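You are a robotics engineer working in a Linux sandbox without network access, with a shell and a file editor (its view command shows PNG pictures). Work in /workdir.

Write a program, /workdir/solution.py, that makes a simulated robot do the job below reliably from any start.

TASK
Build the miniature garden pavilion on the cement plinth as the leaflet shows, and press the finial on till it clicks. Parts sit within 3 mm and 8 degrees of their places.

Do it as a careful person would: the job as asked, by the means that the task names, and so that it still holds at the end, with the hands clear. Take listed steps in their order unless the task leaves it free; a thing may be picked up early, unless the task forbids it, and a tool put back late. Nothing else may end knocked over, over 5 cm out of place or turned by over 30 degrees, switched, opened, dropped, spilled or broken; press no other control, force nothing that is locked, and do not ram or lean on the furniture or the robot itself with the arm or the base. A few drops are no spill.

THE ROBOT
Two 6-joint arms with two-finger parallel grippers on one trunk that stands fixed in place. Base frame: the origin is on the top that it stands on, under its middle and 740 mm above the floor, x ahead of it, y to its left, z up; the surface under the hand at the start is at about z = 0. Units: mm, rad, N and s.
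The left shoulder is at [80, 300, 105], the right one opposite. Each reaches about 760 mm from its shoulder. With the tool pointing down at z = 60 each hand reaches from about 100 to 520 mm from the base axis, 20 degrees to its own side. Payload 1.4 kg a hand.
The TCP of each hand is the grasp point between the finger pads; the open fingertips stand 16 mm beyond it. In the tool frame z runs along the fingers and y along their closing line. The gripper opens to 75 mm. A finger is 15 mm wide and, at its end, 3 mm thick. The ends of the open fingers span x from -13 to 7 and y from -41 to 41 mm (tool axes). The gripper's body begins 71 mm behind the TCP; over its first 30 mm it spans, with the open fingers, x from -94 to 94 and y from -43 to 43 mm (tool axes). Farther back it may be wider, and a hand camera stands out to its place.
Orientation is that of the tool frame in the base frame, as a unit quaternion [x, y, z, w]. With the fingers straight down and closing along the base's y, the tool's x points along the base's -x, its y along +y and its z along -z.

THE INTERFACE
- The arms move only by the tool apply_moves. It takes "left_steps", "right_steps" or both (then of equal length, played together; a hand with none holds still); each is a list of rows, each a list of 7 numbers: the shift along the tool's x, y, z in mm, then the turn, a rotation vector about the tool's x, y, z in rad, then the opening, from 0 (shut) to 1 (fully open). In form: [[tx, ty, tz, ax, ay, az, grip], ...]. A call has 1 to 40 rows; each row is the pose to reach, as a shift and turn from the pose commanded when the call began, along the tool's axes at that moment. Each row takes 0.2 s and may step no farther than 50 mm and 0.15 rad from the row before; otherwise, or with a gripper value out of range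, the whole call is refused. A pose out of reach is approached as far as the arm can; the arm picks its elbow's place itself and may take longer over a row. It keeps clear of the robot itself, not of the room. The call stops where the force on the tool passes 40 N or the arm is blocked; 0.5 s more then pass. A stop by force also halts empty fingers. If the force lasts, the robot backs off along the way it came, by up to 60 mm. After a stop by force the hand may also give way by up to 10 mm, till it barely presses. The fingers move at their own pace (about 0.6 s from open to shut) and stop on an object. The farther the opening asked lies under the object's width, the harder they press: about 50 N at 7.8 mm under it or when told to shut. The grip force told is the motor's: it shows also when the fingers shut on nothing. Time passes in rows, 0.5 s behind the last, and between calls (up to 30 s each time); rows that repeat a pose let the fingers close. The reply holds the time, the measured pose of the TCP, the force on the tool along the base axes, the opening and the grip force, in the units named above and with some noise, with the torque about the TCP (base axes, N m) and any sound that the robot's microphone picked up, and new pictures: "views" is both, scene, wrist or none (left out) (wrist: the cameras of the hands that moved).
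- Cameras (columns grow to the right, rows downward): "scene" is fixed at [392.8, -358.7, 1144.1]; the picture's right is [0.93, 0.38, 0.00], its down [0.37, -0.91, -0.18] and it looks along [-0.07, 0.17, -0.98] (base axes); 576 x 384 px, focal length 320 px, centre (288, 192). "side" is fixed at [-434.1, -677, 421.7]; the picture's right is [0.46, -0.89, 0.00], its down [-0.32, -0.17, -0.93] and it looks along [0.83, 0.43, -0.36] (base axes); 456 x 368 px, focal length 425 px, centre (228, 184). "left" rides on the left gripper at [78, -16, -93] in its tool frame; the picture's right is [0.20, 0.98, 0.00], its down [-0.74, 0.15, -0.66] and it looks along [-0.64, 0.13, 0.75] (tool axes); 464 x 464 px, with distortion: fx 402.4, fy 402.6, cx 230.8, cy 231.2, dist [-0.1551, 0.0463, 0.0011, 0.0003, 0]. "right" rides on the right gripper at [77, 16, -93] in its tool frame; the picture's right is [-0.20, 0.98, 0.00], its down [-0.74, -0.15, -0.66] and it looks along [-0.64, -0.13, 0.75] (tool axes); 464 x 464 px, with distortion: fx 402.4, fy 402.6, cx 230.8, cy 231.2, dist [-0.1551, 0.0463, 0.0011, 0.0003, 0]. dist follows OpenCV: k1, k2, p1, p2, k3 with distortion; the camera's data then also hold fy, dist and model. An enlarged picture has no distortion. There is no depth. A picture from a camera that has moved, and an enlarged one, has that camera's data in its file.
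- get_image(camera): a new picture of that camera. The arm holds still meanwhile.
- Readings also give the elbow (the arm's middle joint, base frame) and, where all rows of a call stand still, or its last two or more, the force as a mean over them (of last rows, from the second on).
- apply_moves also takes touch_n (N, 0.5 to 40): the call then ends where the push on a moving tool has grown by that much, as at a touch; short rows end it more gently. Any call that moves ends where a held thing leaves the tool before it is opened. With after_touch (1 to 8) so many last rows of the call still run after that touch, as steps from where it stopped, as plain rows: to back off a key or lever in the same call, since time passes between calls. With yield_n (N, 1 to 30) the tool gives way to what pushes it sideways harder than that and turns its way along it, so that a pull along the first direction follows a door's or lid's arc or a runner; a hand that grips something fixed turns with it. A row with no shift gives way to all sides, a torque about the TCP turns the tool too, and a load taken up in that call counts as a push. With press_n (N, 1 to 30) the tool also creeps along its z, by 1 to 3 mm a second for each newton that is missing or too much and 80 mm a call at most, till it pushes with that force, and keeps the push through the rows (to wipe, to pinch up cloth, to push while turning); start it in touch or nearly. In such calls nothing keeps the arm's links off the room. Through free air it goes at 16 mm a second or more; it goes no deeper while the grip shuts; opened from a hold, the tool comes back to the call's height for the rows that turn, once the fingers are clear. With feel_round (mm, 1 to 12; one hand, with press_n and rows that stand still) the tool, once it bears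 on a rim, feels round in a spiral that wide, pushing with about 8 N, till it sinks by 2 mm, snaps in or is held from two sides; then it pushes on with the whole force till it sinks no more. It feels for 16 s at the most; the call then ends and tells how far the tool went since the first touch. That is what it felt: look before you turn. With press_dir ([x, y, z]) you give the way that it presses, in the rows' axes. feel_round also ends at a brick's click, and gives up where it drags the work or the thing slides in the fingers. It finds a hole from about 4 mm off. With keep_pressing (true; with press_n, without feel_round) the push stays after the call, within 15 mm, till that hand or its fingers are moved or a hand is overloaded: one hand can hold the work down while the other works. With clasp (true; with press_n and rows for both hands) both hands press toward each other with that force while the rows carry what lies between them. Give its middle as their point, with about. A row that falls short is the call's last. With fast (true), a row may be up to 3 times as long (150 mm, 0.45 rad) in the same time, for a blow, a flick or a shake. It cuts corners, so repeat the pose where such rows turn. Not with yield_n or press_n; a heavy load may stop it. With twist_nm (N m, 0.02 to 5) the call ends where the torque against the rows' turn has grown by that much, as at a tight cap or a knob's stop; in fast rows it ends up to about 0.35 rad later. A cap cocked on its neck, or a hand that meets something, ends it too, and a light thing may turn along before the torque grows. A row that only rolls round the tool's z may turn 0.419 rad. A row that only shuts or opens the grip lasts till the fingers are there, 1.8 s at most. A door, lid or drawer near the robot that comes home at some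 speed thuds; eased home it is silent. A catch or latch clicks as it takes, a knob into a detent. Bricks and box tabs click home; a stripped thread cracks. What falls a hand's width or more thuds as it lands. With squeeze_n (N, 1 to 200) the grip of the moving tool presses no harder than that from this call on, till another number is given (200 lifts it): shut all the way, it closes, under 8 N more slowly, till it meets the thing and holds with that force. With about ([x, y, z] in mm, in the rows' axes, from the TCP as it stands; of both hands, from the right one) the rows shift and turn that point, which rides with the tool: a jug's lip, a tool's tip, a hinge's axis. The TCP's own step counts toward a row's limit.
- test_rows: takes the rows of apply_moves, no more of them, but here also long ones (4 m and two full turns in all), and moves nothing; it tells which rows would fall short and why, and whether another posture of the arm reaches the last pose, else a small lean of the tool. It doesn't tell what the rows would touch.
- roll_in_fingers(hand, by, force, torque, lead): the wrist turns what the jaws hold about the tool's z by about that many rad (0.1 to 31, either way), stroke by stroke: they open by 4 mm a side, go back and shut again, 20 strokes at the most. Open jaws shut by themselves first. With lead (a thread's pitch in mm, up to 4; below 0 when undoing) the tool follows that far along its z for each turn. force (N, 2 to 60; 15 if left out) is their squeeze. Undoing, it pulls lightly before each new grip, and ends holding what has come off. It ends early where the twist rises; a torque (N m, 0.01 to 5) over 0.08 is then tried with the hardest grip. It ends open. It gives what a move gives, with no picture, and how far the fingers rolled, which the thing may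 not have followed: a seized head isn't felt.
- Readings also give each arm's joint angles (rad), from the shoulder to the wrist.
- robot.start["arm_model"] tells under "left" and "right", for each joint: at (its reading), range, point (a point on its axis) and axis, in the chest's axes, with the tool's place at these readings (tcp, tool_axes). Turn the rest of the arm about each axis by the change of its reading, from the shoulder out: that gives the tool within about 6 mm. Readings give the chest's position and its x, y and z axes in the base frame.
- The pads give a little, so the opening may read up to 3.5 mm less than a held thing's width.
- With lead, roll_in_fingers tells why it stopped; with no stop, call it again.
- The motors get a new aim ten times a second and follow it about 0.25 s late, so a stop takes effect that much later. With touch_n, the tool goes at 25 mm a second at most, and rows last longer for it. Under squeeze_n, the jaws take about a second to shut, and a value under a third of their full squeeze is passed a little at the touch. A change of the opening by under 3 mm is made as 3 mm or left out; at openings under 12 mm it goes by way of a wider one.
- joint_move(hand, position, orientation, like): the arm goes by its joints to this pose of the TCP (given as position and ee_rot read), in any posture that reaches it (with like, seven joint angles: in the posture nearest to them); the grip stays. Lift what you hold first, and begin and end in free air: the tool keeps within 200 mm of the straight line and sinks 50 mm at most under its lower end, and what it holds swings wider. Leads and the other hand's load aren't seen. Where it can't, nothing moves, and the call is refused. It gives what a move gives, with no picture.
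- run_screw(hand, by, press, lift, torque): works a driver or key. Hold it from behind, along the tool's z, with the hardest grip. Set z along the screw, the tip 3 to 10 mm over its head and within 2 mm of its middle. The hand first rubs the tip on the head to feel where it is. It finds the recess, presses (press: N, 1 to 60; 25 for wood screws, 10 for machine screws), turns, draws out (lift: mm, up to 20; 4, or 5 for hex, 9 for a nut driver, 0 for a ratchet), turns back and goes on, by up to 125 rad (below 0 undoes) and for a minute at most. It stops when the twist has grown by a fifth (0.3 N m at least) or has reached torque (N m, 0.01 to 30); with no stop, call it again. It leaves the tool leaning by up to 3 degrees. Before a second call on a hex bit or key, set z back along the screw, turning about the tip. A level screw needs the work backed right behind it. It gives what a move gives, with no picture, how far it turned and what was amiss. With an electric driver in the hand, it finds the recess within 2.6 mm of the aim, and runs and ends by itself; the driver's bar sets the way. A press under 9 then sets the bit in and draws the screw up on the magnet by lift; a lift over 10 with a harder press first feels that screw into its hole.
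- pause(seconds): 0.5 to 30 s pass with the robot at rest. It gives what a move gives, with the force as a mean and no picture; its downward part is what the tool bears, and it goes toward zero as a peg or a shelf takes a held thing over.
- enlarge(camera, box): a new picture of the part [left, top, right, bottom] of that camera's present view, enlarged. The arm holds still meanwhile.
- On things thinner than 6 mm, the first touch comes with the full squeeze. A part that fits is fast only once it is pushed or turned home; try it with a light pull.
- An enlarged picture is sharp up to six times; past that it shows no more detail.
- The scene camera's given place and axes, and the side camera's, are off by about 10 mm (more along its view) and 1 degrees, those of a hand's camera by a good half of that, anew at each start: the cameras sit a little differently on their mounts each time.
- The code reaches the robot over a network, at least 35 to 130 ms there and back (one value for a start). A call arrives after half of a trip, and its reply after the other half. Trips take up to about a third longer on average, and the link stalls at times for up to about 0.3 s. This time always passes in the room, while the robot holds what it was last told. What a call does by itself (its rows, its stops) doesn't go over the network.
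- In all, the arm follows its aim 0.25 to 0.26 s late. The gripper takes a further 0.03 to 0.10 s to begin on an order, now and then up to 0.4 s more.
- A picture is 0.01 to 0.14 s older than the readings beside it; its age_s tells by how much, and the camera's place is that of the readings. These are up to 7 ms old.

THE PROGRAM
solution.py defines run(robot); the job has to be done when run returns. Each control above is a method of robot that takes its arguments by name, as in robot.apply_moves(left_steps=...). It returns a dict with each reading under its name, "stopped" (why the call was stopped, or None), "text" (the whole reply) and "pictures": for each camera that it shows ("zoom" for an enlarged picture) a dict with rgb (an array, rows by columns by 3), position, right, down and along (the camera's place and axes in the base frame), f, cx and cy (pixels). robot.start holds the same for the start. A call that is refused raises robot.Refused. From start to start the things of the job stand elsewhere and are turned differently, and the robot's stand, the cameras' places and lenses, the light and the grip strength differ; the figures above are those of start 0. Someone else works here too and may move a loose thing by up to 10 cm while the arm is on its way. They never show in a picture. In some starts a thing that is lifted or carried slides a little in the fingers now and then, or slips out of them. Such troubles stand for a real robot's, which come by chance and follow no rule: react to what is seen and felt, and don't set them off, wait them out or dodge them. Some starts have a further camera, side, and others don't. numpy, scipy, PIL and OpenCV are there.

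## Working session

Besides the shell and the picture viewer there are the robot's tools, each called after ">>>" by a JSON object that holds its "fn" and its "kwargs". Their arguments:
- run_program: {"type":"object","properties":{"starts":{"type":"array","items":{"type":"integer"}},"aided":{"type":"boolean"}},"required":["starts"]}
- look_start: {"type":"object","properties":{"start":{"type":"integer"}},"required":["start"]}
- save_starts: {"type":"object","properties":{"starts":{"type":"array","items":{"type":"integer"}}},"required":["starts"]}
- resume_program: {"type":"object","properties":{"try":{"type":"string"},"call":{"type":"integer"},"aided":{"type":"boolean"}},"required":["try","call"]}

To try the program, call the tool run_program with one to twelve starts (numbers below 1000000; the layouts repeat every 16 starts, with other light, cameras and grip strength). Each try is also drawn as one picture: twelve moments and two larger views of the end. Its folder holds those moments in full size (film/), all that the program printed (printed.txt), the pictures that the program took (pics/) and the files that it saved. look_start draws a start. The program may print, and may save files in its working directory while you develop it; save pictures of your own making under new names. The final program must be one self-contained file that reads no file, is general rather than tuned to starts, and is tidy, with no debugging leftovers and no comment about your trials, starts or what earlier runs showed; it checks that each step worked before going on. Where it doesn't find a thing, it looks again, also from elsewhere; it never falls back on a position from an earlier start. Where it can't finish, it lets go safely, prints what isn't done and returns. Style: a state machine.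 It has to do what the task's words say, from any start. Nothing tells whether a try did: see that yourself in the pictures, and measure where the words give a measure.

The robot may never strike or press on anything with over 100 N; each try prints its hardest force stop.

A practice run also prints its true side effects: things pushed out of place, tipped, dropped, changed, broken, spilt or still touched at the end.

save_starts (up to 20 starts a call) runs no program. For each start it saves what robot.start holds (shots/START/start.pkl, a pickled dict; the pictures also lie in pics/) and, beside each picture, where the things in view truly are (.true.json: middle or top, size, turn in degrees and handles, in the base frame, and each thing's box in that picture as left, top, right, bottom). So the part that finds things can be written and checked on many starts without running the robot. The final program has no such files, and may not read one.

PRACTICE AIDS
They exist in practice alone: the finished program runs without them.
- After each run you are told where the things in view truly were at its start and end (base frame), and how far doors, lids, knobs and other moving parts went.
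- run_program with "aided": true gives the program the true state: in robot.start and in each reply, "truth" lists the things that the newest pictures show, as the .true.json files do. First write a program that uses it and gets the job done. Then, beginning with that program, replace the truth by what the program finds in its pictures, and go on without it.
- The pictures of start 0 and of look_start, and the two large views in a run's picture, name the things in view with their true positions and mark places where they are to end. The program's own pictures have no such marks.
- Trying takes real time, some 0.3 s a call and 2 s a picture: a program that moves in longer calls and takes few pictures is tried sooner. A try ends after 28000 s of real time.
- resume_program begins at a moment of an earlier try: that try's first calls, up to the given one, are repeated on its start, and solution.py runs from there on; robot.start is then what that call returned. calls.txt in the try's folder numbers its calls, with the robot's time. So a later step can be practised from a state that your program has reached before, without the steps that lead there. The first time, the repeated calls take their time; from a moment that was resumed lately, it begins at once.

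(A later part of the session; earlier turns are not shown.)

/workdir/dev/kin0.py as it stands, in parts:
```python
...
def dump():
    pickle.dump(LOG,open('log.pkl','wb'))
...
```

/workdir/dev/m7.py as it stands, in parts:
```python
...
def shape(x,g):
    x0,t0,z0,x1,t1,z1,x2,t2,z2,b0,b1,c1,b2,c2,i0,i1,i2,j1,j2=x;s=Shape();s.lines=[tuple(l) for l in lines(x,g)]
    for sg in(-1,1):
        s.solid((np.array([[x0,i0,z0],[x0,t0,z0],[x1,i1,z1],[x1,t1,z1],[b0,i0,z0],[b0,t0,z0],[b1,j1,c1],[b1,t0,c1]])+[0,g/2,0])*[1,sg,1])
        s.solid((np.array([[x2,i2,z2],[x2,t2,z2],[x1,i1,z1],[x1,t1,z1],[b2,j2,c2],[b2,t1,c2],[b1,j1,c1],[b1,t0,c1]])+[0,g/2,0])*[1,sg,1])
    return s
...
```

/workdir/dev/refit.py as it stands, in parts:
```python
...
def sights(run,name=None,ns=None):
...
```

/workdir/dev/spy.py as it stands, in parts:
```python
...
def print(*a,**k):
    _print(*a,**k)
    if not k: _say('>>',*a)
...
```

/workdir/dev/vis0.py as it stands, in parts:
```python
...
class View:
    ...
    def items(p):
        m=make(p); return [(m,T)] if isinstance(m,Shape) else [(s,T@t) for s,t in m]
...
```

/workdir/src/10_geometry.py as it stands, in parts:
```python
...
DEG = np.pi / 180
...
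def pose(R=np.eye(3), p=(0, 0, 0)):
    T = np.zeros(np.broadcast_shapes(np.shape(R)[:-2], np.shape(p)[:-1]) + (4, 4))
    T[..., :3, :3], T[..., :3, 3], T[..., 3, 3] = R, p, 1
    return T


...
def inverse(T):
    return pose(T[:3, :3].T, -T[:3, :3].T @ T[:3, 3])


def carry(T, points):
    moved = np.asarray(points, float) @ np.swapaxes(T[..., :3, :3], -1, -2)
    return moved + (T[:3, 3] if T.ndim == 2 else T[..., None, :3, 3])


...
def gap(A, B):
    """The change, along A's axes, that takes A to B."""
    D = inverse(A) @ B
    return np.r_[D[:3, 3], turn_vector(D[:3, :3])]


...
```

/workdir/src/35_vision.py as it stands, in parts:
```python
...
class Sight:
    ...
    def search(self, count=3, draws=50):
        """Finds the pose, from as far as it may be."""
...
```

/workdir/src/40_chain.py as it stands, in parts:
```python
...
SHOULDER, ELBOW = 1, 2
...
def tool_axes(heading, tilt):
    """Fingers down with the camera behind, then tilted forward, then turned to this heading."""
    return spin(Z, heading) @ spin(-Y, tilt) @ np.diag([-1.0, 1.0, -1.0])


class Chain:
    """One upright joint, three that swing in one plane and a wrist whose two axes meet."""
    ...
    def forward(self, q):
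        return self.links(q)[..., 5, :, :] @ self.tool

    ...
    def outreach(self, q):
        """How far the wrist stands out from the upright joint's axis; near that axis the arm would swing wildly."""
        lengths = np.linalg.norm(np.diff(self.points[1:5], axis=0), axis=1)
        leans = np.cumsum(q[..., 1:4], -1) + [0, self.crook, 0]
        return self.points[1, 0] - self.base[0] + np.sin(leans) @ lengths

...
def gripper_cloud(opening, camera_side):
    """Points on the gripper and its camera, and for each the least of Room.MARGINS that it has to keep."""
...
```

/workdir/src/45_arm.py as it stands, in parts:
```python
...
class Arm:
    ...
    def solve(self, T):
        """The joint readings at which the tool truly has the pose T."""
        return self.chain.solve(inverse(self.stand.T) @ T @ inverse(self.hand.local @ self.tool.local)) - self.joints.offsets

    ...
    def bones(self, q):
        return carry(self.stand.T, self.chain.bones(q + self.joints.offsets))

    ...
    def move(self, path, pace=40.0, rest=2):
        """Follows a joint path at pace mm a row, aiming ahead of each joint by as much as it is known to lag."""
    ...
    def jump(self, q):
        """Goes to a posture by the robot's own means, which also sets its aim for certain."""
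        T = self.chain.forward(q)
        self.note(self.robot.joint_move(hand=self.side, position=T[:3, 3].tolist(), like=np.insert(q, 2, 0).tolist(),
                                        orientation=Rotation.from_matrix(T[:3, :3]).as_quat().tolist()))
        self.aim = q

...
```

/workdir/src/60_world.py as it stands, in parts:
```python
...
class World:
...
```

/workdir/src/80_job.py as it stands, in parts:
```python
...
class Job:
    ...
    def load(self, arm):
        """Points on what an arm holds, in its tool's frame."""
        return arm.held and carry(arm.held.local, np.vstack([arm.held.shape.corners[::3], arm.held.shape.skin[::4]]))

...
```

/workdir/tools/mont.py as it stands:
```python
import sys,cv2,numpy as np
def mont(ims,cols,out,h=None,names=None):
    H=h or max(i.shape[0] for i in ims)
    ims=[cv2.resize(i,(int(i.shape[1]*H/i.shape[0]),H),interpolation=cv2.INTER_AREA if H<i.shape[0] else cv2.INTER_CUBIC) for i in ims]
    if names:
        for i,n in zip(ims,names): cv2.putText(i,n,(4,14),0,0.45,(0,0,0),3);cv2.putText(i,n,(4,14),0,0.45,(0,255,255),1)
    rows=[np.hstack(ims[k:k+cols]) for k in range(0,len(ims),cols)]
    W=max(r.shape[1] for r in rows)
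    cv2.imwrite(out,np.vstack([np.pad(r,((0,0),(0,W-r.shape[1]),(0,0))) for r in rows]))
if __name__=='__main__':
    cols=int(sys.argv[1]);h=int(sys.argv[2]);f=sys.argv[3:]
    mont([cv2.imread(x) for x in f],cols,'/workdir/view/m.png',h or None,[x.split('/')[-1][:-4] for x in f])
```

```bash
cd /workdir; python3 tools/mont.py 3 460 runs/030_start56/v019.jpg runs/030_start56/v023.jpg runs/030_start55/v389.jpg; cat src/25_parts.py; ls dev
```

```text
# ----------------------------------------------------------------------------
# The kit, and the leaflet's steps. Each thing's origin is under its middle;
# the plinth's is under the middle of the posts, with the step toward -y.
# ----------------------------------------------------------------------------

CORNERS = square(100)
TIER = 30.0


def plinth_shape():
    shape = Shape().block(rectangle(164, 194, 0, -15), 0, 14.5).block(square(136), 14.5, TIER)
    for x, y in CORNERS:
        shape.rim(square(17, x, y), TIER)
    for radius, x, y in (8.6, -29, -14), (8.6, 29, -14), (10.6, 0, 4):
        shape.rim(circle(radius, x, y), TIER)
    return shape.rim(rectangle(47.6, 33.2, 0, -87.2), 14.5)


def step_shape():
    shape = Shape().filler(rectangle(46, 32), 0, 12).filler(rectangle(46, 18, 0, 7), 12, 20)
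    profile = np.array([(-16, 1), (-16, 12), (-2, 12), (-2, 20), (16, 20), (16, 1), (-16, 1)])
    ends = [np.c_[np.full(len(profile), x), profile] for x in (-23, 23)]
    shape.lines += list(zip(*ends))[:-1]
    return shape.stroke(ends[0]).stroke(ends[1])


def post_shape():
    shape = Shape().block(square(16), 1, 12, top=False, sides=False).filler(square(14), 0, 1).filler(square(8), 12, 88)
    for x, y in square(2):
        shape.filler(square(5.5, 5.25 * x, 5.25 * y), 12, 91)
        shape.stroke(np.array([(8 * x, 8 * y, 1), (8 * x, 8 * y, 91)]))
        shape.stroke(np.array([(8 * x, 2.5 * y, 12), (8 * x, 2.5 * y, 91), (8 * x, 8 * y, 91),
                               (2.5 * x, 8 * y, 91), (2.5 * x, 8 * y, 12)]))
    return shape.lathe([(3.3, 88), (3.3, 98), (1.7, 100)], [2])


def frame_shape():
    shape = Shape()
    for width in 118, 84:
        shape.rim(square(width), 0).rim(square(width), 12)
        shape.lines += list(zip(at_height(square(width), 0), at_height(square(width), 12)))
    for side in -50.5, 50.5:
        shape.filler(rectangle(118, 17, 0, side), 0, 12).filler(rectangle(17, 118, side, 0), 0, 12)
    for x, y in CORNERS:
        shape.rim(circle(4, x, y, 16), 12)
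    return shape


def large_roof_shape():
    shape = Shape().block(square(82.8), 2, 8, top=False).filler(square(79), 0, 2).block(square(156), 8, 12)
    shape.loft(square(156), 12, square(90), 22, False, False, False).loft(square(90), 22, square(30), 41, False, False, False)
    return shape.block(square(30), 41, 62.6, foot=False).filler(square(27.2), 62.6, 64)


def small_roof_shape():
    shape = Shape().block(square(86), 0, 4).loft(square(86), 4, square(17.6), 25.5, False, False, False)
    return shape.lathe([(8, 25.5), (8, 40), (2.37, 40), (2.37, 47.5), (1.1, 49)], [0, 1])


def finial_shape():
    return Shape().lathe([(7.5, 0), (7.5, 10.4), (4.4, 13.5), (6.5, 16.6), (0.7, 27)], [0, 1, 3])


def leaflet_shape():
    low, high = rectangle(420, 193), rectangle(420, 2, 0, 57)
    face = np.vstack([at_height(low[:2], 0), at_height(high[1::-1], 265), at_height(low[:1], 0)])
    return Shape().solid(at_height(low, 0), at_height(high, 265)).stroke(face)


class Colour:
    def __init__(self, hues, saturations, least_light=0):
        self.hues, self.saturations, self.least_light = hues, saturations, least_light

    def is_like(self, other):
        return all(a[0] < b[1] and b[0] < a[1] for a, b in ((self.hues, other.hues), (self.saturations, other.saturations)))

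    def mask(self, view):
        hue, saturation, light = view.colours
        return (((hue - self.hues[0]) % 360 <= self.hues[1] - self.hues[0]) & (light > self.least_light)
                & (saturation >= self.saturations[0]) & (saturation <= self.saturations[1]))


TOP = Colour((197, 245), (0.12, 0.6))
GREY = Colour((0, 360), (0, 0.15), 65)
GREEN = Colour((140, 197), (0.25, 9))
RED = Colour((-20, 40), (0.22, 9))
ORANGE = Colour((15, 46), (0.38, 9))
BROWN = Colour((0, 55), (0.11, 0.55))
PINE = Colour((45, 80), (0.18, 9))
GOLD = Colour((62, 100), (0.3, 9))


class Kind:
    """turns: how often it looks the same in a turn about z (ROUND: always).
    holds: where it can be pinched, as the first arguments of Grasp.
    lying: the turns, in degrees, that take it from upright to the other ways in which it lies still."""

    def __init__(self, name, shape, colour, turns, holds=(), lying=()):
        self.name, self.shape, self.colour, self.turns, self.holds = name, shape, colour, turns, holds
        self.rests = [pose(turn(vector * DEG)) for vector in (0 * Z, *lying)]
        self.rests = [shifted(T, -np.r_[carry(T, shape.middle)[:2], carry(T, shape.corners)[:, 2].min()]) for T in self.rests]

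    def equals(self, T):
        return T @ flat_pose(0, 0, 0, np.arange(self.turns) * 2 * np.pi / self.turns)

    def yaws(self, rest, last):
        """The turns on the top that are worth trying in a search, around the last one; the leaflet faces the robot."""
        middle, half = (-90 * DEG, 45) if self is LEAFLET else (last, 180 / self.turns if lean_of(rest) < 0.1 else 180)
        return middle + np.arange(-half, half + 1, 15 if self.shape.radius < 60 else 7.5) * DEG


def nearest_equal(kind, T, near):
    """Of the poses in which a thing at T looks the same, the one that is turned least against near."""
    angle = yaw_of(inverse(T) @ near)
    step = 2 * np.pi / kind.turns
    return T @ flat_pose(0, 0, 0, angle if kind.turns == ROUND else round(angle / step) * step)


ROUND = 24
PLINTH = Kind("plinth", plinth_shape(), GREY, 1)
RACK = Kind("parts holder", Shape().block(rectangle(230, 130), 0, 18), PINE, 2)
LEAFLET = Kind("leaflet", leaflet_shape(), GREY, 1)
STEP = Kind("step block", step_shape(), GREY, 1,
            [(0, 7, z, way, 46, cost) for z, cost in ((12, 0), (15.5, 1)) for way in (90, -90)]
            + [(0, 7, 17.5, way, 18, 2) for way in (0, 180)] + [(0, 0, 8, way, 32, 1) for way in (0, 180)],
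            [-90 * X, 90 * Y, -90 * Y])
STOOL = Kind("drum stool", Shape().lathe([(7.1, 0), (7.85, 0.7), (7.85, 23.6), (7.1, 25)], [1, 2, 3]), GREEN, ROUND,
             [(0, 0, 16, 0, 15.8, 0), (0, 0, 19.5, 0, 15.8, 0.7)], [90 * Y])
TABLE = Kind("miniature table", Shape().lathe([(10, 0), (10, 28), (15.6, 28), (15.6, 37)], [0, 2, 3]), GREY, ROUND,
             [(0, 0, 30, 0, 31.2, 0), (0, 0, 33, 0, 31.2, 0.7)], [79 * Y, 180 * Y])
POST = Kind("grooved post", post_shape(), RED, 4,
            [(0, 0, z, 0, 16, cost) for z, cost in ((42, 0.3), (58, 0), (76, 0.6))], [90 * Y])
SCREEN = Kind("lattice screen", Shape().block(rectangle(90.4, 4), 0, 70), PINE, 2,
              [(x, 0, z, 0, 4, abs(x) / 60 + cost) for x in (-26, 0, 26) for z, cost in ((24, 0.3), (42, 0), (58, 0.2))], [90 * X])
RAILING = Kind("low railing", Shape().block(rectangle(90.4, 4), 0, 32), PINE, 2,
               [(x, 0, z, 0, 4, abs(x) / 60 + cost) for x in (-26, 0, 26) for z, cost in ((21, 0), (25, 0.3))], [90 * X])
FRAME = Kind("beam frame", frame_shape(), BROWN, 4,
             [(0, y, z, 0, 17, cost) for y in (-50.5, 50.5) for z, cost in ((6, 0), (8, 0.4), (9.5, 1.5))])
LARGE_ROOF = Kind("large roof", large_roof_shape(), ORANGE, 4, [(0, 0, 50, 0, 30, 0), (0, 0, 54, 0, 30, 0.5)])
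SMALL_ROOF = Kind("small roof", small_roof_shape(), ORANGE, 4,
                  [(0, 0, z, way, 16, cost) for z, cost in ((32, 0), (35, 0.6)) for way in range(0, 90, 15)])
FINIAL = Kind("finial", finial_shape(), GOLD, ROUND, [(0, 0, 10, 0, 15, 0), (0, 0, 7.5, 90, 27, 2, 1), (0, 0, 7.5, -90, 27, 2, 1)], [97 * Y])


class Place:
    """A part's place; depth: how far it sinks from where it first meets its seat; on: the parts that make the seat."""

    def __init__(self, kind, x, y, z, depth, on=None, degrees=0):
        self.kind, self.T, self.depth, self.on = kind, flat_pose(x, y, z, degrees * DEG), depth, on


LEAFLET_STEPS = [
    [Place(STEP, 0, -87.2, 7, 7.5)],
    [Place(STOOL, -29, -14, 18, 12), Place(STOOL, 29, -14, 18, 12), Place(TABLE, 0, 4, 18, 12)],
    [Place(POST, x, y, 18, 12) for x, y in CORNERS],
    [Place(SCREEN, 0, 50, TIER, 80, POST)],
    [Place(RAILING, x, 0, TIER, 80, POST, 90) for x in (-50, 50)],
    [Place(FRAME, 0, 0, 110, 8, POST)],
    [Place(LARGE_ROOF, 0, 0, 114, 8, FRAME)],
    [Place(SMALL_ROOF, 0, 0, 171.5, 6.5, LARGE_ROOF)],
    [Place(FINIAL, 0, 0, 211.5, 9, SMALL_ROOF)],
]
RACK_SLOTS = ([Place(POST, x, -45, 6, 12) for x in (-90, -30, 30, 90)]
              + [Place(RAILING, x, 5, 6, 12) for x in (-55, 55)] + [Place(SCREEN, 0, 47, 6, 12)])
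a4.py
a5.py
a6.py
a_arm.py
a_arm2.py
a_arm3.py
arm13.pkl
ck.py
colours.pkl
core.py
fing.pkl
kin0.py
leaf.py
m2.py
m3.py
m4.py
m5.py
m6.py
m7.py
m_plinth.py
meas.py
mock.py
mosaics.pkl
p1.py
p11.py
p12.py
p2.py
p20.py
p21.py
p23.py
pa.py
plinthviews.pkl
r_step.py
r_stool.py
rackcams.pkl
refit.py
spy.py
sv.py
t1.py
t_apart.py
t_chain.py
t_col.py
t_drag.py
t_edge.py
t_find.py
t_find2.py
t_find3.py
t_home.py
t_mount.py
t_p10.py
t_plan.py
t_pull.py
t_route.py
t_w.py
t_x.py
truth.py
vis0.py
```

View /workdir/view/m.png

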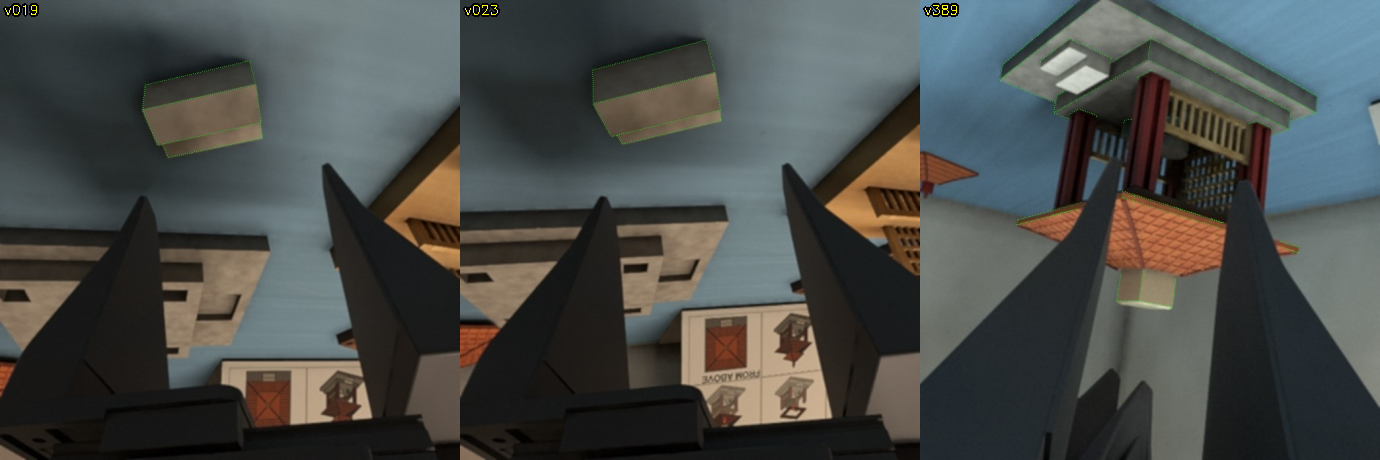

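```bash
cd /workdir/dev; cat core.py; cat > t_cast.py <<'E'
from core import *
import pickle,glob,os
for run in sorted(glob.glob('/workdir/runs/0[23]*_start*'))[-12:]:
    if not os.path.exists(run+'/sights.pkl'): continue
    S=pickle.load(open(run+'/sights.pkl','rb'))
    out={}
    for s in S:
        if s['name']!='plinth' or not s['ok']: continue
        f=f"{run}/r{s['n']:03d}.jpg"
        if not os.path.exists(f): continue
        im=cv2.imread(f)[:,:,::-1].astype(np.float32)
        L=np.log(cv2.GaussianBlur(im,(0,0),1)+8);a,b=L[...,0]-L[...,1],L[...,1]-L[...,2]
        P=carry(s['T'],np.array([(x,y,30) for x in(-30,0,30) for y in(-55,-35,30,60)]+[(x,y,14.5) for x in(-75,75) for y in(-100,-60,0,60)]))
        px=(P[:,:2]/P[:,2:]*s['f']+s['centre']).astype(int);k=((px>2)&(px<np.array(im.shape[1::-1])-2)).all(1)&(P[:,2]>0)
        if k.sum()<12 or s['n']>70: continue
        px=px[k];blue=(a+b<-.12)&(im[...,1]>50)
        if blue.sum()<500: continue
        out.setdefault(s['arm']['side'] if s['arm'] else 'scene',[]).append((np.median(a[px[:,1],px[:,0]]),np.median(b[px[:,1],px[:,0]]),np.median(a[blue]),np.median(b[blue]),blue.mean()))
    for side,v in out.items():
        v=np.array(v);print(os.path.basename(run),side,len(v),np.round(np.median(v,0),2),np.round(v.std(0),2),np.round(np.corrcoef(v.T)[:2,4],2) if len(v)>3 else '')
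E
python3 t_cast.py
```

```text
import glob,sys,pickle,json,time
sys.path.insert(0,'/workdir/tools')
from mont import mont
for _f in sorted(glob.glob('/workdir/src/[0-9]*.py')):
    exec(compile(open(_f).read(),_f,'exec'))
def draw(sights,scale=1,view=None,crop=None,colour=(0,255,0)):
    v=view or sights[0].view
    im=cv2.resize(v.rgb[:,:,::-1].copy(),None,fx=scale,fy=scale,interpolation=cv2.INTER_AREA if scale<1 else cv2.INTER_CUBIC);P=[]
    for s in sights:
        s=Sight(s.view,s.shape,s.T,s.covariance,s.beside,s.before);s.sample(3/scale)
        for p in ((s.pixels()+.5)*scale-.5): im[int(np.clip(round(p[1]),0,im.shape[0]-1)),int(np.clip(round(p[0]),0,im.shape[1]-1))]=colour;P.append(p)
    if crop is not None and P:
        P=np.array(P);c=(P.min(0)+P.max(0))/2;h=np.ptp(P,axis=0).max()/2+crop;im=cv2.getRectSubPix(im,(int(2*h),int(2*h)),tuple(map(float,c)))
    return im
028_start13 right 12 [ 0.02  0.12 -0.23 -0.08  0.14] [0.02 0.02 0.01 0.   0.14] [-0.41 -0.53]
028_start13 left 10 [ 0.06  0.14 -0.2  -0.05  0.16] [0.   0.   0.   0.   0.04] [-0.21  0.17]
028_start42 left 20 [ 0.05  0.13 -0.23 -0.09  0.23] [0.01 0.01 0.   0.   0.09] [-0.35 -0.56]
028_start42 right 18 [ 0.05  0.14 -0.2  -0.07  0.2 ] [0.01 0.02 0.01 0.   0.05] [ 0.11 -0.15]
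029_start48 right 19 [-0.01  0.08 -0.25 -0.11  0.3 ] [0.   0.01 0.01 0.   0.13] [-0.86 -0.76]
029_start48 left 16 [-0.05  0.05 -0.3  -0.14  0.4 ] [0.   0.   0.05 0.05 0.09] [-0.06  0.1 ]
029_start54 right 18 [ 0.01  0.02 -0.24 -0.17  0.2 ] [0.   0.   0.01 0.01 0.09] [-0.65 -0.54]
029_start54 left 8 [-0.02  0.02 -0.29 -0.18  0.34] [0.   0.01 0.   0.   0.05] [-0.13 -0.82]
029_start55 left 27 [-0.16 -0.03 -0.29 -0.14  0.21] [0.06 0.04 0.01 0.01 0.09] [0.44 0.35]
029_start55 right 24 [-0.01  0.05 -0.26 -0.15  0.42] [0.   0.01 0.   0.   0.02] [0.46 0.79]
029_start59 right 9 [ 0.1   0.16 -0.18 -0.06  0.15] [0.01 0.   0.   0.   0.12] [-0.85 -0.76]
029_start59 left 19 [ 0.05  0.15 -0.22 -0.08  0.22] [0.   0.   0.   0.   0.06] [-0.4   0.27]
030_start48 right 19 [-0.01  0.08 -0.25 -0.1   0.24] [0.   0.01 0.03 0.02 0.16] [-0.45 -0.31]
030_start48 left 16 [-0.05  0.05 -0.3  -0.14  0.19] [0.   0.   0.03 0.03 0.16] [-0.1   0.41]
030_start54 right 17 [ 0.    0.02 -0.24 -0.17  0.24] [0.   0.   0.   0.   0.07] [-0.06  0.01]
030_start54 left 13 [-0.02  0.01 -0.29 -0.18  0.31] [0.   0.01 0.   0.   0.04] [-0.01 -0.07]
030_start55 left 17 [-0.04  0.06 -0.3  -0.14  0.3 ] [0.03 0.02 0.01 0.   0.08] [-0.66 -0.73]
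030_start55 right 11 [-0.01  0.05 -0.28 -0.16  0.29] [0.03 0.03 0.01 0.   0.09] [-0.4  -0.52]
030_start56 right 7 [ 0.14  0.19 -0.12 -0.02  0.38] [0.   0.   0.   0.   0.12] [-0.17 -0.63]
030_start56 left 18 [ 0.04  0.12 -0.22 -0.1   0.21] [0.04 0.05 0.   0.   0.12] [-0.56 -0.52]
030_start57 left 11 [ 0.06  0.07 -0.21 -0.13  0.16] [0.   0.   0.   0.   0.09] [-0.58 -0.28]
030_start57 right 9 [-0.01  0.05 -0.28 -0.18  0.21] [0.   0.   0.   0.   0.01] [-0.28 -0.28]
030_start62 right 18 [-0.01  0.1  -0.24 -0.1   0.16] [0.   0.01 0.02 0.02 0.1 ] [-0.12 -0.07]
030_start62 left 18 [ 0.02  0.11 -0.25 -0.08  0.19] [0.   0.   0.   0.   0.07] [ 0.18 -0.03]
```

```bash
cd /workdir; ls shots | tr '\n' ' '; echo; cat dev/t_find3.py; cat dev/t_plan.py; cat src/30_belief.py | sed -n 1,93p; cat tools/ed.py tools/build.sh
```

```text
0 1 10 11 12 13 14 15 2 3 4 5 6 7 8 9 
from sv import *
M=pickle.load(open('mosaics.pkl','rb'));ims=[]
for arg in sys.argv[1:]:
    n,name=arg.split(':');n=int(n);s=survey(n);w=World(FakeRobot(s['start'],M[n][0]))
    for a,q in zip(w.arms,s['q']): a.read(a.chain.forward(q))
    v=w.overview=View(M[n][0],w.scene);log=[]
    orig=Sight.apartness
    def spy(g,c):
        r=orig(g,c);log.append((g.merit*min(1,g.shares(c)[0]/.5,g.shares(c)[1]/.4,r/.5),g,g.shares(c),r));return r
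    Sight.apartness=spy
    for t in w.things:
        if t.kind in(POST,SCREEN,RAILING): continue
        log.clear();ok=w.find(t,v,t.kind.rests[1:] if t.kind is FINIAL else t.kind.rests[:1])
        if ok and t is w.rack: w.load_rack(v)
        if name in t.kind.name:
            if not log: print(arg,'no spots');break
            m,g,sh,r=max(log,key=lambda e:e[0]);print(arg,round(m,2),round(g.support,2),round(g.strain,1),len(g.points),np.round(sh,2),round(r,2))
            ims.append(draw([g],2 if t.shape.radius<40 else .5,crop=50,colour=(255,0,255)));break
    Sight.apartness=orig
mont(ims,6,'../view/m.png',240)
from sv import *
M=pickle.load(open('mosaics.pkl','rb'))
LEAF.update({0:(569,193,-107),1:(645,275,-91),2:(647,157,-89),4:(605,158,-89),5:(639,263,-91),6:(626,226,-88),7:(644,223,-90),8:(648,144,-91),9:(625,101,-91),10:(657,532,-89),11:(630,136,-90),13:(663,256,-88),15:(630,140,-89)})
def world(n):
    s=survey(n);w=World(FakeRobot(s['start'],M[n][0]));w.scene.reset(None,M[n][1],spread(1,.1));w.overview=View(M[n][0],w.scene)
    top=w.top();top[1,0]=745;w.top=lambda:top
    for a in w.arms: a.aim=a.HOME.copy();a.read(a.chain.forward(a.HOME))
    for k,T in layout(n):
        t=next(t for t in w.things if t.kind is k and not t.known);w.lay(t,T,1,1)
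        if k in(POST,SCREEN,RAILING): t.reset(None,T,spread(1,1))
    for t in w.parts:
        if t.kind in(POST,SCREEN,RAILING): t.hang_on(w.rack);t.sunk=12
    return w
if __name__=='__main__':
  for n in map(int,sys.argv[1:]):
    t0=time.time();w=world(n);out=[]
    for step in LEAFLET_STEPS:
        todo=list(step)
        while todo:
            pl=hardest_first(w,todo);todo.remove(pl);parts=[p for p in w.parts if p.kind is pl.kind and p.known and not p.place]
            if not parts: continue
            txt=pl.kind.name.split()[-1][:4]
            for k in range(3):
                e=plan(w,pl,parts,[])
                if e is None: txt+=':***';part=parts[0];break
                txt+=f':{e.arm.side[0]}{e.grasp.tilt}/{e.cost:.0f}'+(f'd{e.drop}' if e.drop else '');part=e.part
                if e.place: break
                w.lay(part,e.put,1,1)
            part.reset(w.plinth,pl.T,spread(1,1));part.place=pl;out.append(txt)
    print(n,' '.join(out),f'{time.time()-t0:.0f}s',flush=True)


# ----------------------------------------------------------------------------
# What is known of all poses: one Kalman filter over a tree of frames.
# ----------------------------------------------------------------------------

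class Frame:
    def __init__(self, belief, parent, local, covariance):
        self.belief, self.block = belief, slice(len(belief.cov), len(belief.cov) + len(covariance))
        belief.frames.append(self)
        belief.cov = np.pad(belief.cov, (0, len(covariance)))
        self.reset(parent, local, covariance)

    def reset(self, parent, local, covariance):
        self.parent, self.local = parent, local
        self.belief.cov[self.block] = self.belief.cov[:, self.block] = 0
        self.loosen(covariance)

    def loosen(self, covariance):
        self.belief.cov[self.block, self.block] += covariance

    def fade(self, keep, covariance):
        """Lets an offset that wanders with this covariance drift back toward nothing."""
        self.local = nudge(np.eye(4), keep * gap(np.eye(4), self.local))
        self.belief.cov[self.block] *= keep
        self.belief.cov[:, self.block] *= keep
        self.loosen((1 - keep ** 2) * covariance)

    def change(self, by):
        self.local = nudge(self.local, by)

    def own_rates(self):
        return np.eye(6)

    @property
    def T(self):
        return self.local if self.parent is None else self.parent.T @ self.local

    def rates(self, seen_from=None):
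        """How the pose changes with the filter's state."""
        J = np.zeros((6, len(self.belief.cov)))
        J[:, self.block] = self.own_rates()
        if self.parent is not None:
            J += adjoint(inverse(self.local)) @ self.parent.rates()
        if seen_from is not None:
            J -= adjoint(inverse(self.T) @ seen_from.T) @ seen_from.rates()
        return J

    def covariance(self, seen_from=None):
        J = self.rates(seen_from)
        return J @ self.belief.cov @ J.T + 1e-10 * np.eye(6)

    def hang_on(self, parent):
        """From now on the frame moves with another parent."""
        A = np.eye(len(self.belief.cov))
        A[self.block] = self.rates(parent)
        self.belief.cov = A @ self.belief.cov @ A.T
        self.parent, self.local = parent, self.T if parent is None else inverse(parent.T) @ self.T


class Belief:
    def __init__(self):
        self.frames, self.cov = [], np.zeros((0, 0))

    def learn(self, frame, seen_from, T, information, pull=np.zeros(6), floor=np.zeros((6, 6))):
        """Takes in a measurement of a pose, given as its information and gradient at T, plus a floor of noise."""
        total = np.zeros(len(self.cov))
        for _ in range(3):
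            J = frame.rates(seen_from)
            now = frame.T if seen_from is None else inverse(seen_from.T) @ frame.T
            cross = self.cov @ J.T
            gain = cross @ np.linalg.inv(np.eye(6) + information @ (floor + J @ cross))
            step = gain @ (pull + information @ (gap(now, T) + J @ total)) - total
            total += step
            for each in self.frames:
                each.change(step[each.block])
        self.cov = self.cov - gain @ information @ cross.T
        self.cov = (self.cov + self.cov.T) / 2


class Thing(Frame):
    """A thing of the job. place: where it has been built in; known: whether it is where it is believed to be;
    sunk: how far it has to be lifted straight up to come free; fallen: where it may have dropped to;
    astray: whether it was found lying or leaning on the plinth or the holder."""
    fallen, astray = (), False

    def __init__(self, belief, kind):
        super().__init__(belief, None, np.eye(4), spread(0, 0))
        self.kind, self.shape, self.place, self.known, self.sunk = kind, kind.shape, None, False, 0

    @property
    def middle(self):
        return carry(self.T, self.shape.middle)
def sub(f,a,b,n=1):
    f='/workdir/'+(f if '/' in f else [x for x in __import__('glob').glob('src/'+f+'*',root_dir='/workdir')][0])
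    s=open(f).read();assert a in s,(f,a);assert n!=1 or s.count(a)==1,('ambiguous',f,a);open(f,'w').write(s.replace(a,b))
def between(f,a,b,new):
    f='/workdir/'+(f if '/' in f else [x for x in __import__('glob').glob('src/'+f+'*',root_dir='/workdir')][0])
    s=open(f).read();i=s.index(a);j=s.index(b,i+1) if b else len(s);open(f,'w').write(s[:i]+new+s[j:])
#!/bin/bash
cd /workdir; cat src/[0-9]*.py "$@" > solution.py; python3 -m py_compile solution.py
```

```bash
cd /workdir; cat > dev/p30.py <<'E'


def run(robot):
    import pickle,time
    w=World(robot);arm=w.arms[1];ch=arm.chain
    for a in w.arms:
        a.move([a.q - np.eye(6)[SHOULDER] * 50 * DEG, a.HOME]);a.jump(a.HOME)
    rnd=np.random.default_rng(1);out=[];t0=time.time()
    for n in range(260):
        bearing=rnd.uniform(-70,70)*DEG;z=rnd.choice([rnd.uniform(15,60),rnd.uniform(60,260)]);tilt=rnd.uniform(-50,60)*DEG;head=rnd.uniform(-100,100)*DEG;op=float(rnd.choice([.1,.5,1.]))
        r=np.linspace(270,53,32)
        T=pose(tool_axes(bearing+head,tilt)[None].repeat(32,0),np.c_[ch.base[0]+r*np.cos(bearing),ch.base[1]+r*np.sin(bearing),r*0+z])
        q=ch.solve(T);ok=np.logical_and.accumulate(np.isfinite(q).all(1)&(q>ch.limits[:,0]).all(1)&(q<ch.limits[:,1]).all(1)&(ch.outreach(q)>15))
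        if ok.sum()<6: continue
        qs=np.vstack([np.linspace(arm.HOME,q[0],9)[1:-1],q[ok]]);o=ch.forward(arm.HOME)
        try: rep=robot.test_rows(right_steps=[[*gap(o,t).tolist(),op] for t in ch.forward(qs)])
        except robot.Refused as e: print('refused',e);continue
        out.append((qs,op,{k:v for k,v in rep.items() if k!='pictures'}))
        if len(out)<4: print(out[-1][2])
    pickle.dump(out,open('rows.pkl','wb'));print(len(out),time.time()-t0)
E
tools/build.sh dev/p30.py
```

```text
(no output)
```

>>> {"fn": "run_program", "kwargs": {"starts": [0]}}

```text
start 0: the program ran to its end; ended at 26 s after 184 calls; force stops 0; side effects: none; picture: runs/031_start0/film.png
truly, at the start (base frame, mm): cement plinth middle [510.0, -194.0, 15.0], turned -82.0 degrees; step block middle [376.0, -632.0, 10.0], turned 25.0 degrees; miniature table middle [354.0, -449.0, 19.0], turned 28.0 degrees; drum stool middle [397.0, -544.0, 13.0], turned -108.0 degrees; drum stool middle [521.0, -589.0, 13.0], turned 21.0 degrees; grooved post middle [255.0, 179.0, 56.0], turned -117.0 degrees; grooved post middle [227.0, 126.0, 56.0], turned -117.0 degrees; grooved post middle [200.0, 73.0, 56.0], turned -117.0 degrees; grooved post middle [172.0, 19.0, 56.0], turned -117.0 degrees; low railing middle [283.0, 125.0, 22.0], turned -117.0 degrees; low railing middle [232.0, 27.0, 22.0], turned -117.0 degrees; lattice screen middle [295.0, 57.0, 41.0], turned -117.0 degrees; beam frame middle [262.0, -192.0, 6.0], turned 44.0 degrees; large roof middle [589.0, -449.0, 32.0], turned -143.0 degrees; small roof middle [125.0, -453.0, 25.0], turned 103.0 degrees; finial middle [319.0, -377.0, 7.0], turned -143.0 degrees
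truly, at the end (base frame, mm): cement plinth middle [510.0, -194.0, 15.0], turned -82.0 degrees; step block middle [376.0, -632.0, 10.0], turned 25.0 degrees; miniature table middle [354.0, -449.0, 19.0], turned 28.0 degrees; drum stool middle [397.0, -544.0, 13.0], turned -108.0 degrees; drum stool middle [521.0, -589.0, 13.0], turned 21.0 degrees; grooved post middle [255.0, 179.0, 56.0], turned -117.0 degrees; grooved post middle [227.0, 126.0, 56.0], turned -117.0 degrees; grooved post middle [200.0, 73.0, 56.0], turned -117.0 degrees; grooved post middle [172.0, 19.0, 56.0], turned -117.0 degrees; low railing middle [283.0, 125.0, 22.0], turned -117.0 degrees; low railing middle [232.0, 27.0, 22.0], turned -117.0 degrees; lattice screen middle [295.0, 57.0, 41.0], turned -117.0 degrees; beam frame middle [262.0, -192.0, 6.0], turned 44.0 degrees; large roof middle [589.0, -449.0, 32.0], turned -143.0 degrees; small roof middle [125.0, -453.0, 25.0], turned 103.0 degrees; finial middle [319.0, -377.0, 7.0], turned -143.0 degrees
{'stopped': None, 'text': "right hand would fall short: row 38, 39 (row 38: the arm would meet the robot's body; short by 10.0 mm and 0.0 rad; no clear posture reaches the last pose from here)", 'right hand would fall short': "row 38, 39 (row 38: the arm would meet the robot's body; short by 10.0 mm and 0.0 rad; no clear posture reaches the last pose from here)"}
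{'stopped': None, 'text': "right hand would fall short: row 18, 19, 20, 21, 22, 23, 24, 25, 26, 27, 28, 29, 30, 31, 32, 33, 34, 35, 36, 37 (row 18: the arm would meet the robot's body; short by 10.0 mm and 0.0 rad; no clear posture reaches the last pose from here)", 'right hand would fall short': "row 18, 19, 20, 21, 22, 23, 24, 25, 26, 27, 28, 29, 30, 31, 32, 33, 34, 35, 36, 37 (row 18: the arm would meet the robot's body; short by 10.0 mm and 0.0 rad; no clear posture reaches the last pose from here)"}
{'stopped': None, 'text': "right hand would fall short: row 29, 30, 31, 32, 33, 34, 35, 36, 37, 38, 39 (row 29: the arm would meet the robot's body; short by 9.0 mm and 0.0 rad; no clear posture reaches the last pose from here)", 'right hand would fall short': "row 29, 30, 31, 32, 33, 34, 35, 36, 37, 38, 39 (row 29: the arm would meet the robot's body; short by 9.0 mm and 0.0 rad; no clear posture reaches the last pose from here)"}
180 28.508481979370117
```

```bash
cd /workdir/dev; cat > t_body.py <<'E'
from core import *
import pickle,types
out=pickle.load(open('/workdir/runs/031_start0/rows.pkl','rb'))
start=pickle.load(open('/workdir/shots/0/start.pkl','rb'));ch=Chain(start,'right')
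print(ch.points,ch.limits/DEG)
rows=[]
for qs,op,rep in out:
    t=rep.get('right hand would fall short')
    m=t and re.search(r'\(row (\d+): ([^;]*);',t)
    k=int(m.group(1))-1 if m else None
    rows.append((qs,op,k,m.group(2) if m else None))
from collections import Counter;print(Counter(r[3] for r in rows))
def desc(q,op):
    T=ch.forward(q);P,g=gripper_cloud(round(op*75),1);P=carry(T,P);b=ch.bones(q)
    r=np.linalg.norm(P[:,:2]-ch.base[:2],axis=1);i=r.argmin()
    own=np.linalg.norm(P[:,None]-b[None,:7],axis=2);a,c=np.unravel_index(own.argmin(),own.shape)
    return f"rmin {r[i]:.0f} z {P[i,2]:.0f} local {np.round(carry(inverse(T),P[i]))} own {own.min():.0f} bone {c} outreach {ch.outreach(q):.0f} q {np.round(q/DEG)} wristz {carry(T,ch.wrist)[2]:.0f}"
if __name__=='__main__':
  for qs,op,k,why in rows[:70]:
    if k is not None: print(k,why[-12:],op,desc(qs[k],op))
E
python3 t_body.py
```

```text
[[  60.1        -300.1          64.2       ]
 [  80.10099983 -300.1         105.1       ]
 [  80.11523509 -300.1         369.10832629]
 [  19.98698143 -300.1         614.05762271]
 [  19.98698143 -300.1         688.17489483]
 [  19.98698143 -300.1         688.17489483]] [[-115.          115.        ]
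 [ -88.0000148   118.00008495]
 [   2.00019566  175.00021824]
 [ -88.0000148    88.0000148 ]
 [   2.00019566  178.00022526]
 [-118.00008495  118.00008495]]
Counter({"the arm would meet the robot's body": 124, None: 45, 'joint 3 at its end (1 is at the shoulder)': 9, 'joint 4 at its end (1 is at the shoulder)': 2})
37 robot's body 1.0 rmin 15 z 215 local [  88.   -1. -106.] own 19 bone 2 outreach 146 q [ -7. -23. 136.  83.  88.   6.] wristz 237
17 robot's body 0.1 rmin 46 z 63 local [ 112.   33. -108.] own 37 bone 0 outreach 147 q [ 43. -37. 154.  31.  84.  -9.] wristz 197
28 robot's body 0.1 rmin 78 z 89 local [ -9.  45. -62.] own 60 bone 0 outreach 124 q [-26. -33. 150.  62.  87. -80.] wristz 195
28 robot's body 1.0 rmin 58 z 74 local [  6.  65. -58.] own 50 bone 0 outreach 122 q [ -1. -33. 151.  61.  73. -87.] wristz 192
26 robot's body 0.1 rmin 84 z 129 local [  12.   45. -101.] own 66 bone 0 outreach 132 q [-71. -33. 146.  62.  70. -77.] wristz 210
28 robot's body 1.0 rmin 42 z 82 local [  12.  -45. -101.] own 32 bone 0 outreach 86 q [  8. -46. 160.  59. 132.  80.] wristz 168
26 robot's body 0.1 rmin 71 z 131 local [  12.  -45. -101.] own 57 bone 0 outreach 117 q [ 71. -38. 147.  66. 124.  81.] wristz 217
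36 robot's body 0.1 rmin 39 z 145 local [  75.   -1. -117.] own 39 bone 1 outreach 129 q [ 28. -26. 151.  63.  87.  18.] wristz 175
22 robot's body 1.0 rmin 42 z 102 local [ 112.   -1. -108.] own 33 bone 0 outreach 144 q [-53. -35. 147.  46.  96.  15.] wristz 214
28 robot's body 0.5 rmin 70 z 141 local [  12.  -45. -101.] own 53 bone 0 outreach 131 q [ 46. -34. 146.  62.  98.  55.] wristz 215
7 robot's body 0.1 rmin 207 z 167 local [ 112.   33. -108.] own 149 bone 3 outreach 342 q [ 83.  26. 103.  68. 103. -37.] wristz 164
19 robot's body 0.5 rmin 47 z 76 local [ 112.   -1. -108.] own 38 bone 0 outreach 161 q [ 29. -29. 150.  36.  94.   9.] wristz 191
27 robot's body 0.1 rmin 46 z 158 local [ 112.   33. -108.] own 29 bone 1 outreach 215 q [-49.  -1. 134.  62.  92.  -9.] wristz 172
31 robot's body 0.5 rmin 70 z 98 local [ 12. -45. -62.] own 51 bone 0 outreach 173 q [-13.  -7. 143.  67.  75.  31.] wristz 166
31 robot's body 1.0 rmin 37 z 176 local [  6. -65. -58.] own 42 bone 0 outreach 111 q [ -9. -38. 130.  84.  97.  60.] wristz 290
28 robot's body 1.0 rmin 59 z 91 local [  6.  64. -58.] own 46 bone 0 outreach 134 q [-15. -28. 148.  63.  96. -66.] wristz 192
27 robot's body 0.5 rmin 44 z 83 local [  12.  -45. -101.] own 32 bone 0 outreach 91 q [ 43. -32. 158.  73. 145. 112.] wristz 165
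21 robot's body 0.5 rmin 43 z 41 local [ 112.   33. -108.] own 43 bone 0 outreach 114 q [ 54. -47. 159.  37.  65. -35.] wristz 184
29 robot's body 0.5 rmin 24 z 173 local [ 112.   -1. -108.] own 25 bone 1 outreach 186 q [-21. -13. 136.  66.  90.   3.] wristz 206
12 robot's body 0.5 rmin 83 z 43 local [ 112.   33. -108.] own 74 bone 0 outreach 176 q [-60. -27. 153.  21.  73. -24.] wristz 184
26 robot's body 0.1 rmin 63 z 122 local [  12.  -45. -101.] own 46 bone 0 outreach 108 q [ 77. -42. 150.  62. 125.  73.] wristz 208
7 he shoulder) 0.5 rmin 225 z 76 local [  6.  46. -58.] own 188 bone 3 outreach 297 q [-40.  20. 119.  57. 119. -61.] wristz 140
31 robot's body 1.0 rmin 54 z 146 local [  6. -64. -58.] own 39 bone 0 outreach 160 q [-84. -19. 135.  80.  78.  36.] wristz 231
30 robot's body 0.5 rmin 64 z 156 local [  6.  46. -58.] own 61 bone 0 outreach 117 q [-41. -36. 135.  81.  90. -69.] wristz 264
33 robot's body 0.5 rmin 64 z 204 local [101.  -1. -95.] own 51 bone 0 outreach 174 q [-79. -14. 135.  79.  82.  20.] wristz 217
7 he shoulder) 0.5 rmin 233 z 90 local [  6. -46. -58.] own 184 bone 5 outreach 325 q [-38.  31. 107.  73.  52.  45.] wristz 125
31 robot's body 1.0 rmin 23 z 157 local [  12.  -45. -101.] own 38 bone 0 outreach 64 q [ 72. -58. 146.  73. 118.  54.] wristz 242
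26 robot's body 1.0 rmin 73 z 91 local [  6. -64. -58.] own 56 bone 0 outreach 153 q [-73. -23. 145.  60.  87.  63.] wristz 195
27 robot's body 0.1 rmin 84 z 144 local [  12.  -45. -101.] own 66 bone 0 outreach 142 q [ 43. -28. 144.  64.  91.  65.] wristz 210
28 robot's body 1.0 rmin 61 z 137 local [-44.  64. -55.] own 43 bone 0 outreach 131 q [ -10.  -26.  140.   82.   56. -116.] wristz 226
7 he shoulder) 0.1 rmin 226 z 146 local [ 12.  45. -62.] own 175 bone 4 outreach 300 q [ 53.  17. 111.  74. 128. -56.] wristz 185
7 he shoulder) 0.1 rmin 232 z 71 local [ 12. -45. -62.] own 195 bone 2 outreach 319 q [-46.  30. 111.  64.  55.  49.] wristz 110
31 robot's body 0.1 rmin 59 z 154 local [ 77.  33. -93.] own 51 bone 0 outreach 167 q [ -1. -14. 142.  67. 100. -32.] wristz 184
31 robot's body 1.0 rmin 51 z 170 local [ 112.   33. -108.] own 28 bone 1 outreach 219 q [ 48.   9. 134.  67.  96. -10.] wristz 142
22 robot's body 0.5 rmin 47 z 128 local [ 112.   16. -108.] own 36 bone 0 outreach 201 q [-41. -12. 138.  51.  90.  -7.] wristz 194
33 robot's body 1.0 rmin 46 z 215 local [  12.  -45. -101.] own 46 bone 0 outreach 108 q [-48. -39. 132.  82.  93.  31.] wristz 286
27 robot's body 0.5 rmin 85 z 99 local [ -9. -45. -62.] own 66 bone 0 outreach 132 q [-59. -31. 146.  64.  95.  79.] wristz 206
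23 robot's body 1.0 rmin 53 z -3 local [101.  33. -95.] own 57 bone 0 outreach 91 q [  9. -51. 166.  43.  42. -61.] wristz 155
27 robot's body 0.5 rmin 43 z 157 local [ 112.   33. -108.] own 39 bone 1 outreach 189 q [-36. -12. 138.  61.  93. -23.] wristz 193
7 he shoulder) 0.5 rmin 224 z 81 local [  6.  46. -58.] own 185 bone 3 outreach 295 q [-14.  20. 119.  58. 123. -61.] wristz 138
27 robot's body 0.5 rmin 90 z 98 local [ 12. -45. -62.] own 72 bone 0 outreach 180 q [-77.  -9. 141.  64.  74.  43.] wristz 173
26 robot's body 0.5 rmin 74 z 128 local [  -9.  -45. -101.] own 56 bone 0 outreach 121 q [ 36. -30. 148.  72. 135. 104.] wristz 199
29 robot's body 0.5 rmin 66 z 183 local [  12.  -45. -101.] own 58 bone 0 outreach 118 q [-58. -37. 137.  76. 102.  71.] wristz 259
30 robot's body 1.0 rmin 53 z 190 local [ 112.   -1. -108.] own 50 bone 2 outreach 191 q [-59. -10. 135.  71.  86.  15.] wristz 204
25 robot's body 0.1 rmin 51 z 94 local [101.  -1. -95.] own 41 bone 0 outreach 105 q [ 16. -49. 149.  54. 104.  26.] wristz 227
27 robot's body 0.1 rmin 71 z 139 local [  12.   45. -101.] own 56 bone 0 outreach 124 q [ 24. -36. 146.  62.  73. -64.] wristz 219
26 robot's body 0.1 rmin 81 z 171 local [ 112.   33. -108.] own 72 bone 1 outreach 205 q [ 77.  -4. 136.  63. 100. -32.] wristz 178
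32 robot's body 0.5 rmin 52 z 185 local [ 12.  45. -62.] own 56 bone 0 outreach 132 q [-35. -30. 129.  87.  97. -44.] wristz 278
31 robot's body 1.0 rmin 41 z 169 local [  6. -65. -58.] own 43 bone 0 outreach 133 q [-91. -29. 132.  84.  82.  49.] wristz 266
17 robot's body 0.1 rmin 50 z 77 local [ 112.   33. -108.] own 40 bone 0 outreach 166 q [-20. -29. 149.  34.  86.  -8.] wristz 198
27 robot's body 0.5 rmin 83 z 149 local [  12.   45. -101.] own 64 bone 0 outreach 145 q [ 69. -28. 143.  64.  88. -59.] wristz 216
19 robot's body 0.5 rmin 49 z 107 local [ 112.   -1. -108.] own 29 bone 0 outreach 183 q [-51. -22. 142.  44.  90.   0.] wristz 206
16 robot's body 1.0 rmin 54 z 95 local [ 112.   33. -108.] own 35 bone 0 outreach 166 q [ 57. -31. 145.  39.  81. -17.] wristz 222
31 robot's body 0.5 rmin 69 z 183 local [ 12. -45. -62.] own 60 bone 0 outreach 156 q [-69. -23. 127.  85.  84.  33.] wristz 275
7 he shoulder) 0.1 rmin 233 z 229 local [ 112.   33. -108.] own 138 bone 5 outreach 350 q [-24.  31.  95.  85. 117. -38.] wristz 174
```

```bash
cd /workdir/dev; cat > t_body2.py <<'E'
from t_body import *
from scipy.optimize import minimize
Q=[];Yl=[]
for qs,op,k,why in rows:
    if why and 'body' not in why: continue
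    if k is not None and k<9: continue
    n=len(qs) if k is None else k
    for i in range(max(7,n-4),n): Q.append(qs[i]);Yl.append(0)
    if k is not None: Q.append(qs[k]);Yl.append(1)
Q=np.array(Q);Yl=np.array(Yl);T=ch.forward(Q);B=ch.bones(Q)
def seg(p,a,b):
    d=b-a;t=np.clip(((p-a)*d).sum(-1)/(d*d).sum(-1),0,1);return np.linalg.norm(p-a-t[...,None]*d,axis=-1)
def model(x):
    A=carry(T,np.array([[x[0],0,x[1]],[x[2],x[3],x[4]],[0,0,x[11]]]))
    base=np.array([ch.base[0]+x[9],ch.base[1],0]);top=base+Z*x[10]
    d0=seg(A,base,top);d1=seg(A,B[:,:1],B[:,6:7])
    return np.minimum(np.minimum(d0[:,:2]-x[5:7],d1[:,:2]-x[7:9]).min(1),d0[:,2]-x[12])
def loss(x):
    c=model(x);return np.logaddexp(0,np.where(Yl,c,-c)/2)@np.where(Yl,3,1)
best=None
for s in range(12):
    x0=np.array([0,-85,78,16,-93,120,80,100,60,0,110,0,80.])+np.random.default_rng(s).normal(size=13)*12
    r=minimize(loss,x0,method='Powell');r=minimize(loss,r.x,method='BFGS')
    if best is None or r.fun<best.fun: best=r
print(best.fun,np.round(best.x));c=model(best.x)
print('fail',np.percentile(c[Yl==1],[0,10,50,90,98,100]).round(),'ok',np.percentile(c[Yl==0],[0,2,10,50]).round())
for i in np.argsort(-c*Yl)[:6]: print(round(c[i]),desc(Q[i],.5))
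E
python3 t_body2.py | tail -9
```

```text
439.1038315538951 [ -32.  -52.   81.   18. -121.  227.   49.  116.   64.  -98.   13. -130.
  208.]
fail [-29. -12.  -4.   2.   8.  27.] ok [-22.  -9.  -1.  13.]
27 rmin 83 z 43 local [ 112.   33. -108.] own 74 bone 0 outreach 176 q [-60. -27. 153.  21.  73. -24.] wristz 184
11 rmin 53 z 190 local [ 112.   -1. -108.] own 50 bone 2 outreach 191 q [-59. -10. 135.  71.  86.  15.] wristz 204
8 rmin 69 z 183 local [ 12. -45. -62.] own 60 bone 0 outreach 156 q [-69. -23. 127.  85.  84.  33.] wristz 275
8 rmin 70 z 98 local [  12.  -45. -101.] own 51 bone 0 outreach 106 q [ 48. -45. 157.  49. 132.  63.] wristz 184
5 rmin 81 z 171 local [ 112.   33. -108.] own 72 bone 1 outreach 205 q [ 77.  -4. 136.  63. 100. -32.] wristz 178
4 rmin 58 z 187 local [ 12. -45. -62.] own 61 bone 0 outreach 134 q [-16. -30. 128.  86.  86.  46.] wristz 285
```

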